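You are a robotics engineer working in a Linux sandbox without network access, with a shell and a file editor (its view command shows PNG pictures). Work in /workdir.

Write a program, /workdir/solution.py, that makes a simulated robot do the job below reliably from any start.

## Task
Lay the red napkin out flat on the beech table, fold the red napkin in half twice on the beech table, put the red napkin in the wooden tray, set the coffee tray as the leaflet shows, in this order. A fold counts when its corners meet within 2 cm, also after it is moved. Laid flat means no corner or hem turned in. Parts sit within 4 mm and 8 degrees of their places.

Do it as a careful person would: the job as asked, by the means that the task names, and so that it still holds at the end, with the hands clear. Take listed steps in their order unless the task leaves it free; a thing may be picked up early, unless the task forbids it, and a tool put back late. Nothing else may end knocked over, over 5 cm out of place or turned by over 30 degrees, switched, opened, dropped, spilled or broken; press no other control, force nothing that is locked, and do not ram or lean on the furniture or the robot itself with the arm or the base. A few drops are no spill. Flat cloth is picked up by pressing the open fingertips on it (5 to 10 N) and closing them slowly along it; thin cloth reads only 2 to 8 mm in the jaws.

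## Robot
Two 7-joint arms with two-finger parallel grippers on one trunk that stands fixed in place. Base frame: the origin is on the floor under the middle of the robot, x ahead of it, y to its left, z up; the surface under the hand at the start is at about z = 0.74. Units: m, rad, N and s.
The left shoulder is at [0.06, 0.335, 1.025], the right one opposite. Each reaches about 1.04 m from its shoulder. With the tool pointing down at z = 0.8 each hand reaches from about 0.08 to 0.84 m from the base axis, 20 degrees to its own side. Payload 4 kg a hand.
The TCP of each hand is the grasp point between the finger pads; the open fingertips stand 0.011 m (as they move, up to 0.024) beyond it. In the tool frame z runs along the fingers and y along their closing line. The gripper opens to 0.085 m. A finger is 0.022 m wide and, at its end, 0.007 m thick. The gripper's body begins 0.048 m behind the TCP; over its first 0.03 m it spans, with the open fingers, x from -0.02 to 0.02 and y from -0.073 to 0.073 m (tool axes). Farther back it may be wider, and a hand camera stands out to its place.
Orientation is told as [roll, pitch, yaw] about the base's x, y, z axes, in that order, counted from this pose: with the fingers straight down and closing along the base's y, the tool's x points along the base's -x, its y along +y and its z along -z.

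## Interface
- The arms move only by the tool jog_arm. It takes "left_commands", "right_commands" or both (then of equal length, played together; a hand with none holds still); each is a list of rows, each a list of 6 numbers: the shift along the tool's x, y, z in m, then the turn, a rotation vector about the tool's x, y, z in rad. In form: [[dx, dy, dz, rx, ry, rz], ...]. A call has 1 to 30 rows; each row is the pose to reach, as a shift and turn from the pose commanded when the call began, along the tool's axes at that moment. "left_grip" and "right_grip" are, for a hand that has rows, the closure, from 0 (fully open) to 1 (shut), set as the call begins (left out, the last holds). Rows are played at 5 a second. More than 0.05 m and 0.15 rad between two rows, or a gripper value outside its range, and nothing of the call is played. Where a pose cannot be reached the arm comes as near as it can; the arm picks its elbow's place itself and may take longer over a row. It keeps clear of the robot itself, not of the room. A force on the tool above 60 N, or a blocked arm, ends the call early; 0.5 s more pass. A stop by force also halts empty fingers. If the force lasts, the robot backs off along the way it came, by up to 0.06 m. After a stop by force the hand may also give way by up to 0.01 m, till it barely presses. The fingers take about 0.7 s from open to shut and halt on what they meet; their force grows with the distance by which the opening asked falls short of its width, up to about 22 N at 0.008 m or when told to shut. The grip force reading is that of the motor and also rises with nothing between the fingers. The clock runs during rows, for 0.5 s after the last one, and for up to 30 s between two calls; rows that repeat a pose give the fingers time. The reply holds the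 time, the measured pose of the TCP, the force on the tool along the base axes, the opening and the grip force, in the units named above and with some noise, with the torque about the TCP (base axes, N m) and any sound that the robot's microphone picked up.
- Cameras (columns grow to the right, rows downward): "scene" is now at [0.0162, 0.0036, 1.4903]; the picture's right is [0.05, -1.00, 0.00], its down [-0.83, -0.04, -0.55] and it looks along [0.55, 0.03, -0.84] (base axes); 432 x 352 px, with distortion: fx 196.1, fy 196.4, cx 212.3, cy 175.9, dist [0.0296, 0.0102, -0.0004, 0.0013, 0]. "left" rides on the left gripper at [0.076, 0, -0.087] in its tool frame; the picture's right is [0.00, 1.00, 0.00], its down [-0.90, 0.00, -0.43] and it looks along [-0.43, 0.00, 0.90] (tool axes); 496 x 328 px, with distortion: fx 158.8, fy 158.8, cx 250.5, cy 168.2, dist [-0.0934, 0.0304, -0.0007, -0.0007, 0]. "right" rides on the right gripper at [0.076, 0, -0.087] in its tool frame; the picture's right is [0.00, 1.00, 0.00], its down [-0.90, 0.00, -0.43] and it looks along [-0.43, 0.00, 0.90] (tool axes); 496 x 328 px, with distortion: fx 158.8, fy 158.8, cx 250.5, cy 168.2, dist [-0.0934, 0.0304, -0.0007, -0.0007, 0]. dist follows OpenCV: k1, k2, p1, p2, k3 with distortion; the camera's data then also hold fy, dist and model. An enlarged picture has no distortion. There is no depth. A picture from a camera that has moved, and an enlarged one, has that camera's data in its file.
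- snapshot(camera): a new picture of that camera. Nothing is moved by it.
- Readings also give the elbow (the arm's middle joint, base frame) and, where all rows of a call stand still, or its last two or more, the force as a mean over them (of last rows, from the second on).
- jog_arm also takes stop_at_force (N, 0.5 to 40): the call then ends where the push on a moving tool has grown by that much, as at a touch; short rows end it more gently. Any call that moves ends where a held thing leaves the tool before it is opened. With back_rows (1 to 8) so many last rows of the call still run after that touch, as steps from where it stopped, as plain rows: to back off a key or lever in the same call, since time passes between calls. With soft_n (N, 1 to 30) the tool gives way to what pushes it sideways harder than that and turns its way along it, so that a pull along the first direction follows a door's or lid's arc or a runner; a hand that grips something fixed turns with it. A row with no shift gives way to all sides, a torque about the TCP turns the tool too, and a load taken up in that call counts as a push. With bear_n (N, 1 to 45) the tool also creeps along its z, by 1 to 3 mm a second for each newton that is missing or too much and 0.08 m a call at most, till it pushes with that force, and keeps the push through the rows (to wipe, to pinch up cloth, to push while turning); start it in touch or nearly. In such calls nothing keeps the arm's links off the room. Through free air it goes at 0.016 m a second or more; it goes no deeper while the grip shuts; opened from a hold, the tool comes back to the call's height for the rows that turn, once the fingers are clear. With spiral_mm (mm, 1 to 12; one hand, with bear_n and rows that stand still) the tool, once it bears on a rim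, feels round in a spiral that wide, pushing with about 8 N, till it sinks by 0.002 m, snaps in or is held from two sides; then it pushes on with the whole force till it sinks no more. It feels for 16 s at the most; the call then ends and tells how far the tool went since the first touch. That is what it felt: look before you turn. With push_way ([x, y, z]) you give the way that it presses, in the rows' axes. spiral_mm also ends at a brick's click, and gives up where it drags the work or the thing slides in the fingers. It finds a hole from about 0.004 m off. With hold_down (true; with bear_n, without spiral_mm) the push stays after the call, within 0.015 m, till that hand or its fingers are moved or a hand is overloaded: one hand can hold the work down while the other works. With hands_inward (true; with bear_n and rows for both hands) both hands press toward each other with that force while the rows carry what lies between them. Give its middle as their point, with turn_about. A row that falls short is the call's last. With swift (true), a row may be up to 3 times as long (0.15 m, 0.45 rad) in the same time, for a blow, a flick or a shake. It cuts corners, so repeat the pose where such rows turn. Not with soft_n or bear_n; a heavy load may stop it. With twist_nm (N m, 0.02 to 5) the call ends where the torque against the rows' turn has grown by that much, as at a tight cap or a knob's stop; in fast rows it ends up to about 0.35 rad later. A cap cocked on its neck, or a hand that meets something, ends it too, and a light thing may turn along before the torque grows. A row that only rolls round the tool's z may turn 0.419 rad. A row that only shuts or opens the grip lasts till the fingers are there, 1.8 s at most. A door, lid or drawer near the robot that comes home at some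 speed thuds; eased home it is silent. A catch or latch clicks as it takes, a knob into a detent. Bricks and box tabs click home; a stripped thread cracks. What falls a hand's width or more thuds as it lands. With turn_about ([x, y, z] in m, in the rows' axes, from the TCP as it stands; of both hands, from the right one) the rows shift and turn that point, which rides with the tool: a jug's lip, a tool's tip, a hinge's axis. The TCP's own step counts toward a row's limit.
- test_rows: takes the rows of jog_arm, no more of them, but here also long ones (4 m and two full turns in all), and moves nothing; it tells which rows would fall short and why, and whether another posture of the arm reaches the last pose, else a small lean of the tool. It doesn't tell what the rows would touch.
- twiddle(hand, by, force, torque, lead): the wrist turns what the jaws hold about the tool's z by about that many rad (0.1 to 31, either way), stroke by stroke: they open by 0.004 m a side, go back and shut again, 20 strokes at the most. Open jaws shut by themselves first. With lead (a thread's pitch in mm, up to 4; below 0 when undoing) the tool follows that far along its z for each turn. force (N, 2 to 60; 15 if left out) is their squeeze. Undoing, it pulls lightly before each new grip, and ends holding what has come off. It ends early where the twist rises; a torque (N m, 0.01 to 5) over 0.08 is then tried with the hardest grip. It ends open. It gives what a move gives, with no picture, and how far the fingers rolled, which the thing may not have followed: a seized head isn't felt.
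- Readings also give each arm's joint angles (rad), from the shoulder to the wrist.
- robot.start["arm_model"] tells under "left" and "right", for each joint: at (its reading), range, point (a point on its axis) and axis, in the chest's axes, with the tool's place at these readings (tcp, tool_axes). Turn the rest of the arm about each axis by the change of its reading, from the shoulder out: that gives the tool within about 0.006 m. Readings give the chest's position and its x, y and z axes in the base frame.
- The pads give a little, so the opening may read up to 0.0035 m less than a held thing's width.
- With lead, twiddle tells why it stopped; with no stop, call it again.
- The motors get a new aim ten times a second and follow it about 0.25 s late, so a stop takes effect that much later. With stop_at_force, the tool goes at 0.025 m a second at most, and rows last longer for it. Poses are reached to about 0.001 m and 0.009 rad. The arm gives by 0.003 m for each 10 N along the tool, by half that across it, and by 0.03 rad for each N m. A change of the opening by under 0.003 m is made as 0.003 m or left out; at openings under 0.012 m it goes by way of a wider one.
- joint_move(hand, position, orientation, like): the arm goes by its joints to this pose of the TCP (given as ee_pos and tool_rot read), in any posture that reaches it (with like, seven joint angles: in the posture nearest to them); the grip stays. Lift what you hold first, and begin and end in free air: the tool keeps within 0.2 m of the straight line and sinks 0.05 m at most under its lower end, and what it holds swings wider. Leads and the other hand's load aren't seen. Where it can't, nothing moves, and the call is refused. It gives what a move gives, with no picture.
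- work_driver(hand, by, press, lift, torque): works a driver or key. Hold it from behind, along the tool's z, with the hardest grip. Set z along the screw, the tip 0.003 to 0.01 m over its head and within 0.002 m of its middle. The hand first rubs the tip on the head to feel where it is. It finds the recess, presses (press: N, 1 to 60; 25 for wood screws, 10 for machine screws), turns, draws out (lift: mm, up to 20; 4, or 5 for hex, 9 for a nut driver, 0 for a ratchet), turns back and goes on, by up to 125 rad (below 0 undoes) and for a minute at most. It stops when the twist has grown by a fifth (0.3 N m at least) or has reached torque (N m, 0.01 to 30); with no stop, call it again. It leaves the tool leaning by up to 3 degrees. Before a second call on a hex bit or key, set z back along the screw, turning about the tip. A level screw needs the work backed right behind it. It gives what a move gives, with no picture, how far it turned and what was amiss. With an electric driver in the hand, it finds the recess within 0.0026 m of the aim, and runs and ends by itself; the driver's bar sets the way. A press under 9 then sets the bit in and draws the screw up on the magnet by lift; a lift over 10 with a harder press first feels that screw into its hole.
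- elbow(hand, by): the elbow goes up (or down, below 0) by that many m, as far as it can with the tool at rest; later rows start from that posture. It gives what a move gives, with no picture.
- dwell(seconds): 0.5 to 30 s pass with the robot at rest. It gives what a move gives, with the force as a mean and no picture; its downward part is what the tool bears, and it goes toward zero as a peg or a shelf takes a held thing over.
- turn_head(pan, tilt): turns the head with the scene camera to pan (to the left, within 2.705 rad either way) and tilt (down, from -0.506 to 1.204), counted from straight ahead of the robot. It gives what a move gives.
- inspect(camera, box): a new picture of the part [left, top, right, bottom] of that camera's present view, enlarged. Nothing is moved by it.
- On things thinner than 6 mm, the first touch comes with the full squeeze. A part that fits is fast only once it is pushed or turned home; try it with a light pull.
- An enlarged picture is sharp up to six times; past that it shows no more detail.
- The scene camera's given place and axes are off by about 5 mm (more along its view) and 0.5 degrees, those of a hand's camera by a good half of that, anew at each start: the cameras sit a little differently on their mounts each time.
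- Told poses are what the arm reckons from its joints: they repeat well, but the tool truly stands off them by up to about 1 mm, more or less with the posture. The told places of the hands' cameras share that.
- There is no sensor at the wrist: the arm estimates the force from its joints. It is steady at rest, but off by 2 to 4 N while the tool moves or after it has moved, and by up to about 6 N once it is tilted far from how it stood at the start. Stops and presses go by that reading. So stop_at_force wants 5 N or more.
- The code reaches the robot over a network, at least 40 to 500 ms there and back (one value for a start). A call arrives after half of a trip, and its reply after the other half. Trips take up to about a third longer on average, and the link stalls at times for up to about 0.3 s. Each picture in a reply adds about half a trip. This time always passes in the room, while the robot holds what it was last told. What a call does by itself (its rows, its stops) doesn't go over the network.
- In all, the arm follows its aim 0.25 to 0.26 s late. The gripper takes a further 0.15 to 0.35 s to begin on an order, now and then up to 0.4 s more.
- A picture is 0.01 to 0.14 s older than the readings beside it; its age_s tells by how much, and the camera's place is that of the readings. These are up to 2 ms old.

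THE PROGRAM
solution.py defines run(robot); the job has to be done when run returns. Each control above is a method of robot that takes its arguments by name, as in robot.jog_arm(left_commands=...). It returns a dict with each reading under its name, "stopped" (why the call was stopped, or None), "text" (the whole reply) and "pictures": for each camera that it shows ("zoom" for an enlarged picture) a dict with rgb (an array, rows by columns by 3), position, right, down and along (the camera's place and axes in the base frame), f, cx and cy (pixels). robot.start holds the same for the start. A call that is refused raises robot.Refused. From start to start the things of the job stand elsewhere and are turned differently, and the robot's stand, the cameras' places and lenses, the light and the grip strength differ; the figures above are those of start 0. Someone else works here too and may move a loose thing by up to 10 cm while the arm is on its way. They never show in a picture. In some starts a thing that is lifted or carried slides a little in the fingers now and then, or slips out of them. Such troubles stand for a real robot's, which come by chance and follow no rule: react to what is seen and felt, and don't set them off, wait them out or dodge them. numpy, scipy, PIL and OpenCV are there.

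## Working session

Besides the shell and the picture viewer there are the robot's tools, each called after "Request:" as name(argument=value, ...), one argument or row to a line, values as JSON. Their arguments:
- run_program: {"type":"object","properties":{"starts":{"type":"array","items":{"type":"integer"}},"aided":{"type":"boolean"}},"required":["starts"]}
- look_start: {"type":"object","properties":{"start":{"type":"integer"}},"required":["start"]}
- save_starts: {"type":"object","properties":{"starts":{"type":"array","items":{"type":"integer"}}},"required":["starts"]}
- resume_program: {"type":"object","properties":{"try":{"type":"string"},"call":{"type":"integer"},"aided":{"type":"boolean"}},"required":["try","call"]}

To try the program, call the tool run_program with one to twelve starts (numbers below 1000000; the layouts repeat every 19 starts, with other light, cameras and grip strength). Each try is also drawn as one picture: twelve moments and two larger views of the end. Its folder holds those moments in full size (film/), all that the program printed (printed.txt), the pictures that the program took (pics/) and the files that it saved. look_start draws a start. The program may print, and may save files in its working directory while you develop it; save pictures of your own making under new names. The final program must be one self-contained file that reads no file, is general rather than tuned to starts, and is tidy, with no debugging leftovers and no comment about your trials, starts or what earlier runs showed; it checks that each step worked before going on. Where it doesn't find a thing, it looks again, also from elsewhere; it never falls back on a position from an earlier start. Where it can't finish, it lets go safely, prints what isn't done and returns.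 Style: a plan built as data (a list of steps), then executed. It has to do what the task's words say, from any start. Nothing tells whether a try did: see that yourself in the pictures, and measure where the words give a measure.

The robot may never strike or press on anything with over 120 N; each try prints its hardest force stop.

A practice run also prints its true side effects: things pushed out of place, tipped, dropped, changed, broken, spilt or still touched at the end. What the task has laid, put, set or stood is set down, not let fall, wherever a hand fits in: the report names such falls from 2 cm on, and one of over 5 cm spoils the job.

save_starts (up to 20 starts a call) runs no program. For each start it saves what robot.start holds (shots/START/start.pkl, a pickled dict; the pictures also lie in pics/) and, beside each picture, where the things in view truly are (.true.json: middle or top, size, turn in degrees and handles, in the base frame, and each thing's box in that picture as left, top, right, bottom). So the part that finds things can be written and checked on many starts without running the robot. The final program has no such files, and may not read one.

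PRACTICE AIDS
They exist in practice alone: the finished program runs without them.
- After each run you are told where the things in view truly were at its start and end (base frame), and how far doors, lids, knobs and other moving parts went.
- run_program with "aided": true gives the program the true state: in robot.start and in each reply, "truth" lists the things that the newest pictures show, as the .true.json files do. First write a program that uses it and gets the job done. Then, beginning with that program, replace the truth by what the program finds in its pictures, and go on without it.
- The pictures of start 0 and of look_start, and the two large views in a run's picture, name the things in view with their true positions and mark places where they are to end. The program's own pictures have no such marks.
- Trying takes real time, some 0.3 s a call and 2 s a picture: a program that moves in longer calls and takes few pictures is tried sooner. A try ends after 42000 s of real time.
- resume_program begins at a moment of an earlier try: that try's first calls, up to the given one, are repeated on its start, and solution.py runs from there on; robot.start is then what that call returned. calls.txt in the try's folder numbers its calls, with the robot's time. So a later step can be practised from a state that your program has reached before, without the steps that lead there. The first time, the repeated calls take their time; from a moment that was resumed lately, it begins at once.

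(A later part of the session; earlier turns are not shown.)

```bash
cd /workdir; cat src/55_coffee.py
```

```text
# ---------------------------------------------------------------- finding the coffee things

PART_TRAYS = ("crockery tray", "coffee tray")
SEATS = {"cup": ("saucer", 0.005), "lid": ("dish", 0.0215)}   # what these stand on, and how high above its foot

# The radii and heights of upright cylinders that cover each part, however it is turned.
HULLS = {"saucer": [(0.046, 0.020)], "cup": [(0.0285, 0.055), (0.046, 0.050)], "tumbler": [(0.025, 0.072)],
         "dish": [(0.027, 0.027)], "lid": [(0.0275, 0.018), (0.018, 0.028), (0.007, 0.046)],
         "bottle": [(0.015, 0.060), (0.008, 0.080)]}
CUP_HANDLE = (0.037, 0.0, 0.050)


def hand_points(gap):
    """Points on the outside of the fingers, the hand's body and its camera, in the tool's axes."""
    finger = ((0, 0), (0.008, 0), (0.008, 0.015), (0.011, 0.03), (0.022, 0.04), (0.031, 0.05), (0.033, 0.075))
    return np.array([(x, sense * (gap / 2 + out), fingertip(gap) - back)
                     for out, back in finger for sense in (1, -1) for x in (-0.012, 0, 0.012)]
                    + [(x, sense * y, z) for x in (-0.02, 0, 0.02) for sense in (1, -1)
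                       for y, z in ((0.053 + gap / 5, -0.043), (0.07, -0.06), (0.07, -0.09))]
                    + [(x, y, -0.065) for x in (-0.03, 0.03, 0.065, 0.10) for y in (-0.025, 0, 0.025)]
                    + [(x, y, z) for x in (-0.045, 0.045) for y in (-0.045, 0.045) for z in (-0.12, -0.2)])


def obstacles(job, name):
    """Cylinders that cover the other parts, as rows of x, y, top and radius."""
    return [(*part.place((0, 0, height)), radius)
            for part in job.parts.values() if part.name != name for radius, height in HULLS[part.name]]


def strain(job, tool, outline, posts):
    """How ill a pose suits the right arm: not at all if it is within reach and the outline clears these cylinders."""
    reach = wrist_reach("right", tool)
    points = tool[:3] + outline @ axes_of(tool).T
    xy, z = points[:, :2], points[:, 2]
    things = job.room.things
    room = np.min([things["leaflet"].outside_by(xy) + 0.3 * (z - TABLE_Z) - 0.01, z - TABLE_Z + 0.008]
                  + [np.maximum(np.abs(things[tray].outside_by(xy)), z - FLOOR_Z) for tray in PART_TRAYS]
                  + [np.maximum(length(xy - (x, y)) - radius, z - top) for x, y, top, radius in posts])
    beyond = max(WRIST_NEAREST + 0.005 - reach, reach - 0.68, 0.28 - length(wrist_of(tool)[:2]), 0)
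    return (beyond / 0.015) ** 2 + (max(0.015 - room, 0) / 0.012) ** 2 + 3 * (not yaw_allowed("right", tool))


def stand_over(job, xy, z, facing=None):
    """Hold the right hand's camera nearly over this place, at a yaw that suits the arm and lets it see this heading."""
    rig = job.rig
    now = rig.aim["right"]

    def cost(tool):
        near_leaflet = job.room.things["leaflet"].outside_by(hand_discs(tool)[:2]).min()
        blind = facing is not None and abs(wrap(tool[5] - facing)) > 1.5
        return (50 * max(wrist_reach("right", tool) - 0.66, 0) + 3 * (not yaw_allowed("right", tool)) + blind
                + 30 * max(0.03 - near_leaflet, 0) + 0.1 * abs(tool[5] - now[5]))

    tool = min((pose(xy + 0.05 * unit(yaw), z, yaw) for yaw in np.radians(np.arange(-300, 1, 30))), key=cost)
    rig.dash({"right": [shifted(now, max(0.90 - now[2], 0)), leaned_into_reach("right", tool)]}, {"right": FULL_GAP})


def floor_under(job, name, xy):
    """The height of a part's foot if it stands here."""
    base, rise = SEATS.get(name, (None, 0))
    if base in job.parts and length(job.parts[base].foot[:2] - xy) < 0.015:
        return job.parts[base].foot[2] + rise
    on_tray = min(job.room.things[tray].outside_by(xy) for tray in PART_TRAYS) < 0.005
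    return FLOOR_Z if on_tray else TABLE_Z


def view_over(job, xy):
    """A view down on this place, with the parts that are set left out."""
    stand_over(job, xy, 0.98)
    view = View(job.rig.snapshot("right"), 0.8)
    for name in job.parts_set:
        view.blank(job.parts[name].bounds(0.002))
    return view


def look_over(job, xy):
    """Note where the parts that are not yet set stand about this place. Returns those that show."""
    view, feet = view_over(job, xy), at_height(xy + lattice(np.eye(2) * 0.003, 60), FLOOR_Z)
    found = parts_in(view, feet, set(SHAPES) - set(job.parts_set))
    for name, part in found.items():
        part.axes = upright(job.parts[name].turn if name in job.parts else job.room.things["crockery tray"].yaw)
    job.parts.update(found)
    return found


def close_view(job, part, margin=0.015):
    return View(job.rig.enlarge("right", part.bounds(margin)), 1.2)


def two_close_views(job, part):
    rig = job.rig
    stand_over(job, part.middle[:2], 0.91)
    first = close_view(job, part, 0.025)
    rig.dash({"right": shifted(rig.aim["right"], xy=-0.07 * unit(rig.aim["right"][5]))})
    return [first, close_view(job, part, 0.025)]


def look_for_fallen(job, name, xy):
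    """The part's pose if it lies on its side about this place, else None."""
    middles = at_height(xy + lattice(np.eye(2) * 0.004, 38), FLOOR_Z + FALLEN[name].radius)
    view = view_over(job, xy)
    parts_in(view, middles - (0, 0, FALLEN[name].radius), set(SHAPES) - {name, *job.parts_set})
    rough = fallen_part_in(view, middles, name)
    part = rough.fitted_freely(two_close_views(job, rough))
    return part if part.fallen and part.score > part.shape.least else None


def look_closely(job, rough):
    """The part's exact pose, from two pictures taken near where it is thought to stand, or None."""
    name, views = rough.name, two_close_views(job, rough)
    foot = at_height(rough.foot[:2], floor_under(job, name, rough.foot[:2]))
    part = Part(name, foot, upright(rough.turn)).fitted(views, 0.012)
    leaning = part.fitted(views, 0.001, free=5)
    if leaning.tilt > np.radians(5) and leaning.score > part.score + 0.03:
        part = leaning
    if part.score < part.shape.least:
        return None
    if part.shape.period and name != "bottle":
        part = part.with_marks_found(views) or part
    job.parts[name] = part
    return part


def read_label(job, bottle):
    """The bottle, turned as its label shows when it is looked at from one side after another."""
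    for aside in (0.0, np.pi / 2, -np.pi / 2, np.pi):
        facing = bottle.turn + np.pi / 2 + aside
        stand_over(job, bottle.foot[:2] - 0.1 * unit(facing), 0.88, facing)
        views = [close_view(job, bottle)]
        seen = bottle.fitted(views, 0.003).with_marks_found(views)
        if seen:
            job.parts["bottle"] = Part("bottle", bottle.foot, seen.axes, bottle.score)
            return job.parts["bottle"]
    return None


def find_part(job, name):
    """Look for a part on the crockery tray, then where it was last, then all round; first standing, then fallen."""
    crockery, tray = (job.room.things[tray].centre for tray in PART_TRAYS)
    likely = [crockery, job.parts[name].middle[:2]] if name in job.parts else [crockery]
    around = [centre + (0, aside) for centre in (crockery, tray) for aside in (0.18, -0.18)]
    for places in (likely, [tray, crockery + (0.12, 0), *around]):
        for xy in places:
            found = look_over(job, xy)
            part = look_closely(job, found[name]) if name in found else None
            if part and name == "bottle":
                part = read_label(job, part)
            if part:
                return part
        for xy in places[::-1] if name in FALLEN else ():
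            part = look_for_fallen(job, name, xy)
            if part:
                return part
    raise StepFailed(f"the {name} is not to be seen")


def move_coffee_tray(job, tray):
    """Note a new pose of the copper tray, and so of the parts on it."""
    old, job.room.things["coffee tray"] = job.room.things["coffee tray"], tray
    for part in map(job.parts.get, job.parts_set):
        part.foot[:2], part.axes = tray.place(old.local(part.foot[:2])), upright(tray.yaw - old.yaw) @ part.axes


def track_coffee_tray(job):
    """Bring the copper tray's place up to date if its rim shows elsewhere. Tells whether it shows at all."""
    things = job.room.things
    tray, score = tray_in(View(job.rig.snapshot("right"), 0.8), things["coffee tray"], 0.11)
    if score > 0.55 and length(tray.corners() - things["coffee tray"].corners()).max() > 0.012:
        move_coffee_tray(job, tray)
    return score > 0.55


def rings_in(picture, tray):
    """The rings that show, each as its place on the tray and its pixel."""
    found = [(local, ring_in(picture, tray.place(local), radius, 0.014)) for local, radius in RINGS.values()]
    return [(local, picture.project(at_height(xy, FLOOR_Z))) for local, xy in found if xy is not None]


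def gauge_camera(job):
    """See the copper tray's rings from three sides. That tells where the tray is and how the right camera sits."""
    rig, things = job.rig, job.room.things
    job.park()
    for _ in range(4):
        sightings = []
        for yaw in (-np.pi / 2, -np.pi, -0.3):
            rig.dash({"right": pose(things["coffee tray"].centre + 0.04 * unit(yaw), 0.93, yaw)})
            track_coffee_tray(job)
            tray = things["coffee tray"]
            picture = rig.enlarge("right", at_height(tray.corners(), FLOOR_Z))
            if len(rings_in(picture, tray)) < 3 <= len(rings_in(picture, Box(tray.centre, tray.yaw + np.pi, tray.size))):
                tray.yaw += np.pi
            sightings += [(picture, *ring) for ring in rings_in(picture, tray)]

        def misfit(guess):
            box = Box(guess[:2], guess[2], tray.size)
            off = [picture.corrected(guess[3:]).project(at_height(box.place(local), FLOOR_Z)) - pixel
                   for picture, local, pixel in sightings]
            return np.concatenate([np.ravel(off) / 0.4, guess[3:6] / 0.003, guess[6:] / 0.005])

        if len(sightings) >= 7:
            fit = least_squares(misfit, [*tray.centre, tray.yaw, *np.zeros(6)], x_scale=0.001, loss="soft_l1", f_scale=2)
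            scatter = np.percentile(np.abs(fit.fun[:-6]), 75)
            if scatter < 5:
                things["coffee tray"] = Box(fit.x[:2], fit.x[2], tray.size)
                rig.camera_error["right"] += fit.x[3:]
                if scatter < 2.3 and length(fit.x[3:6]) < 0.005:
                    return
    raise StepFailed("the rings on the coffee tray are not to be seen")


# ---------------------------------------------------------------- setting the coffee tray

# For each part: its width in the jaws, the opening to come with, the radius and the height of the point to take it
# by, how far the tool leans outward there, and into how many ways to grip it a full turn is divided.
HOLDS = {"saucer": (0.003, 0.014, 0.0456, 0.0203, 0.56, 48), "cup": (0.057, 0.073, 0.0, 0.040, 0.0, 48),
         "tumbler": (0.048, 0.064, 0.0, 0.055, 0.0, 10), "dish": (0.054, 0.067, 0.0, 0.022, 0.0, 48),
         "lid": (0.0124, 0.030, 0.0, 0.040, 0.0, 24), "bottle": (0.030, 0.042, 0.0, 0.047, 0.0, 48)}
FINGER_OVERLAP = 0.010   # how far the fingertips go past that point


class Grip:
    """A way to hold a part: the tool's pose in the part's own axes."""

    def __init__(self, name, yaw, pitch):
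        self.width, self.opening, radius, height, lean, _ = HOLDS[name]
        self.yaw, self.pitch = yaw, pitch
        straight = axes_of(pose((0, 0), 0, yaw, roll=-lean))
        self.axes = straight @ Rotation.from_rotvec((0, pitch, 0)).as_matrix()
        self.position = (at_height(radius * unit(yaw + np.pi / 2), height)
                         + (FINGER_OVERLAP - fingertip(self.width)) * self.axes[:, 2])
        self.way_out = -straight[:, 2] * (SHAPES[name].height - height + FINGER_OVERLAP + 0.015)

    def tool(self, part, clear=False):
        """The tool's pose on the part, or just clear of it."""
        tool = pose_from(part.place(self.position + clear * self.way_out), part.axes @ self.axes, 0.0)
        middle = middle_yaw("right", wrist_of(tool))
        tool[5] = middle + wrap(tool[5] - middle)
        return tool

    def held(self, name, tool):
        """The part's pose while the tool holds it."""
        axes = axes_of(tool) @ self.axes.T
        return Part(name, tool[:3] - axes @ self.position, axes)

    def holds(self, gap):
        return gap > max(self.width - 0.008, 0.0007)


class CrossGrip(Grip):
    """A way to hold a fallen part: across its middle, with the tool aslant, so that it can also hold it upright."""

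    def __init__(self, name, yaw, pitch):
        super().__init__(name, yaw, pitch)
        self.opening = min(self.width + 0.024, FULL_GAP)
        self.position = (0, 0, min(HOLDS[name][3], 0.04)) + (0.005 - fingertip(self.width)) * self.axes[:, 2]
        self.way_out = -0.055 * self.axes[:, 2]


def place_of(job, name):
    """The pose that the leaflet gives a part."""
    tray = job.room.things["coffee tray"]
    if name in SEATS:
        base, rise = SEATS[name]
        return Part(name, job.parts[base].place((0, 0, rise)), upright(tray.yaw))
    return Part(name, at_height(tray.place(RINGS[name][0]), FLOOR_Z), upright(tray.yaw))


def choose_grip(job, part, goal):
    """The grip that suits both places best, and how much a plain round part is to be turned from its old lie."""
    _, opening, _, _, lean, ways = HOLDS[part.name]
    yaws, outline = 2 * np.pi * np.arange(ways) / ways, hand_points(opening)
    twists = wrap(yaws[None, :] - yaws[:, None])
    posts = {where: obstacles(job, part.name) + [(*where.place(CUP_HANDLE), 0.009)] * (part.name == "cup")
             for where in (part, goal)}
    options = []
    for pitch in [0.0] if lean else np.linspace(-0.3, 0.3, 7):
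        grips = [Grip(part.name, yaw, pitch) for yaw in yaws]
        here, there = (np.array([strain(job, grip.tool(where), outline, posts[where]) for grip in grips])
                       for where in (part, goal))
        costs = here[:, None] + there + (100 if part.shape.period else 1) * np.abs(twists) + 0.5 * abs(pitch)
        costs += 0.02 * np.abs([grip.tool(part)[5] + 1.0 for grip in grips])[:, None]
        first, last = np.unravel_index(np.argmin(costs), costs.shape)
        options.append((costs[first, last], grips[first], twists[first, last]))
    return min(options, key=lambda option: option[0])[1:]


def pick_up(job, part, grip):
    """Close the jaws on the part, if it is still there. Tells whether they hold it."""
    rig, clear = job.rig, grip.tool(part, clear=True)
    rig.dash({"right": shifted(clear, max(0.90 - clear[2], 0.0))}, {"right": grip.opening})
    rig.move({"right": clear}, speed=0.15, rest=1)
    seen = part if part.fallen else part.fitted([close_view(job, part)], 0.008)
    if seen.score < 0.6 * part.shape.least or length(seen.foot - part.foot) > 0.004:
        return False
    if rig.move({"right": grip.tool(part)}, speed=0.025, rest=1, stop_at_force=8):
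        rig.stay(["right"], gap=max(grip.width - 0.012, 0.0), rows=3)
        if grip.holds(rig.gap("right")) and rig.gap("right") < grip.width + 0.006:
            return True
        rig.stay(["right"], gap=grip.opening)
    rig.move({"right": clear}, speed=0.08)
    return False


def carry(job, part, grip, places):
    """Carry the part over these tool places, as low as is safe. Tells whether it is still held."""
    rig, start, posts = job.rig, job.rig.aim["right"], obstacles(job, part.name)
    load = Part(part.name, (0, 0, 0), np.eye(3)).bounds(0.016 if part.name == "cup" else 0.0)
    outline = np.concatenate([hand_points(grip.width), (load - grip.position) @ grip.axes])

    def route(z):
        return [shifted(tool, z - tool[2]) for tool in (start, *places)]

    def worst(z):
        return max(strain(job, tool, outline, posts)
                   for first, last in itertools.pairwise(route(z)) for tool in np.linspace(first, last, 12))

    lowest = max(tool[2] for tool in places) + 0.03
    height = min(lowest + np.arange(0, 0.1, 0.01), key=lambda z: worst(z) + z)
    rig.move({"right": route(height)[:1]}, speed=0.08)
    if grip.holds(rig.gap("right")):
        rig.move({"right": route(height)[1:2]}, speed=0.15, spin=0.6, rest=1)
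    job.parts[part.name] = grip.held(part.name, rig.aim["right"])
    return grip.holds(rig.gap("right"))


def sight_place(job, name):
    """Look at the ring or the part that this part is to stand on. Tells whether it is where it was thought."""
    rig, tray, goal = job.rig, job.room.things["coffee tray"], place_of(job, name)
    if name in SEATS:
        base = job.parts[SEATS[name][0]]
        seen = base.fitted([close_view(job, base)], 0.010)
        xy = seen.foot[:2] if seen.score > 0.6 * base.shape.least else None
    else:
        xy = ring_in(rig.enlarge("right", goal.bounds(0.015)), goal.foot[:2], RINGS[name][1], 0.014)
    if xy is None:
        return False
    shift = xy - goal.foot[:2]
    if length(shift) > 0.002:
        move_coffee_tray(job, Box(tray.centre + shift, tray.yaw, tray.size))
    return True


def set_down(job, name, grip, tool):
    """Lower the held part till it stands, with the tool at about this pose, and let go. Tells whether it got there."""
    rig = job.rig
    above = shifted(tool, max(rig.aim["right"][2] - tool[2], 0.03))
    rig.move({"right": [above, shifted(tool, 0.03)]}, speed=0.12, rest=1)
    if rig.move({"right": shifted(tool, 0.005)}, speed=0.025, stop_at_force=6):
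        rig.move({"right": shifted(tool, -0.001)}, speed=0.008, rest=1, stop_at_force=6)
    if rig.aim["right"][2] > tool[2] + 0.003 and grip.holds(rig.gap("right")) and "force" not in (rig.reply["stopped"] or ""):
        rig.move({"right": above}, speed=0.08, rest=1)
        return False
    job.parts[name] = grip.held(name, rig.aim["right"])
    rig.stay(["right"], gap=grip.opening, rows=2)
    clear = grip.tool(job.parts[name], clear=True)
    if not rig.move({"right": clear}, speed=0.06):
        rig.move({"right": clear}, speed=0.06)
    return True


def put_down(job, part, grip, twist):
    """Carry the part to its place and stand it there. Where that fails, stand it back where it was."""
    rig = job.rig

    def goal():
        place = place_of(job, part.name)
        return grip.tool(Part(part.name, place.foot, place.axes @ upright(twist)))

    for _ in range(4):
        if not carry(job, part, grip, [shifted(goal(), xy=0.055 * unit(goal()[5])), goal()]):
            return
        sighted = sight_place(job, part.name)
        if sighted and set_down(job, part.name, grip, goal()):
            return
        rig.move({"right": shifted(rig.aim["right"], 0.06)}, speed=0.12, rest=1)
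        if sighted:
            rig.repose("right", shifted(grip.tool(part), 0.16))
        else:
            track_coffee_tray(job)
    if carry(job, part, grip, [grip.tool(part)]) and not set_down(job, part.name, grip, grip.tool(part)):
        raise StepFailed(f"the {part.name} could not be set down")


def stand_up(job, part):
    """Turn a fallen part upright and stand it on a free place beside the crockery tray or on it."""
    room, name, posts = job.room, part.name, obstacles(job, part.name)
    crockery = room.things["crockery tray"]
    places = crockery.centre + lattice(np.eye(2) * 0.04, 6)
    off_rim = crockery.outside_by(places)
    places = places[room.on_table(places, 0.06) & (room.clearance(places, but="crockery tray") > 0.06)
                    & (np.abs(off_rim) > 0.04) & (off_rim < 0.085)
                    & np.all([length(places - (x, y)) > radius + 0.055 for x, y, _, radius in posts], axis=0)]
    goals = [Part(name, at_height(xy, floor_under(job, name, xy) - 0.002), upright(turn))
             for xy in places for turn in np.radians(np.arange(0, 360, 30))]

    def cost(grip, where):
        tool = grip.tool(where)
        toward_robot = -axes_of(tool)[:2, 2] @ direction(tool[:2] - (0.06, -0.335))
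        return (strain(job, tool, hand_points(grip.opening), posts) + 8 * max(toward_robot - 0.6, 0) + tool[4] ** 2
                + 4 * max(-3.8 - tool[5], 0))

    grips = [CrossGrip(name, yaw, sense * pitch) for yaw in (0, np.pi) for sense in (1, -1)
             for pitch in np.linspace(0.3, 1.3, 6)]
    grips = sorted(grips, key=lambda grip: cost(grip, part))[:5]
    options = [(here + cost(grip, goal) + 0.3 * abs(grip.tool(goal)[5] - yaw) + 2 * length(goal.foot - part.foot), grip, goal)
               for grip in grips for here, yaw in [(cost(grip, part), grip.tool(part)[5])] for goal in goals]
    _, grip, goal = min(options, key=lambda option: option[0] + job.chance.normal(0, 0.2))
    job.parts[name] = part
    if pick_up(job, part, grip) and carry(job, part, grip, [grip.tool(goal)]):
        if not set_down(job, name, grip, grip.tool(goal)):
            raise StepFailed(f"the {name} could not be set down")
    job.rig.move({"right": shifted(job.rig.aim["right"], 0.08)})


def sits_at(part, goal, slack=1.0):
    """Whether a part stands at its place, with room to spare for the camera's error."""
    turn = wrap(part.turn - goal.turn, part.shape.period) if part.shape.period else 0.0
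    return (length(part.foot - goal.foot) < 0.0025 * slack and abs(turn) < np.radians(5) * slack
            and part.tilt < np.radians(5) * slack)


def set_part(job, name):
    """Bring one part to its place on the coffee tray, and see that it stands there."""
    part = None
    for attempt in range(8):
        if job.rig.wound_up("right"):
            job.park(["right"])
        part = part or find_part(job, name)
        if part.fallen:
            stand_up(job, part)
            part = None
            continue
        grip, twist = choose_grip(job, part, place_of(job, name))
        if pick_up(job, part, grip):
            put_down(job, part, grip, twist)
        part = look_closely(job, job.parts[name])
        if part and sits_at(part, place_of(job, name), 1.0 + 0.08 * attempt):
            job.parts_set.append(name)
            return
    raise StepFailed(f"the {name} would not stand at its place")
```

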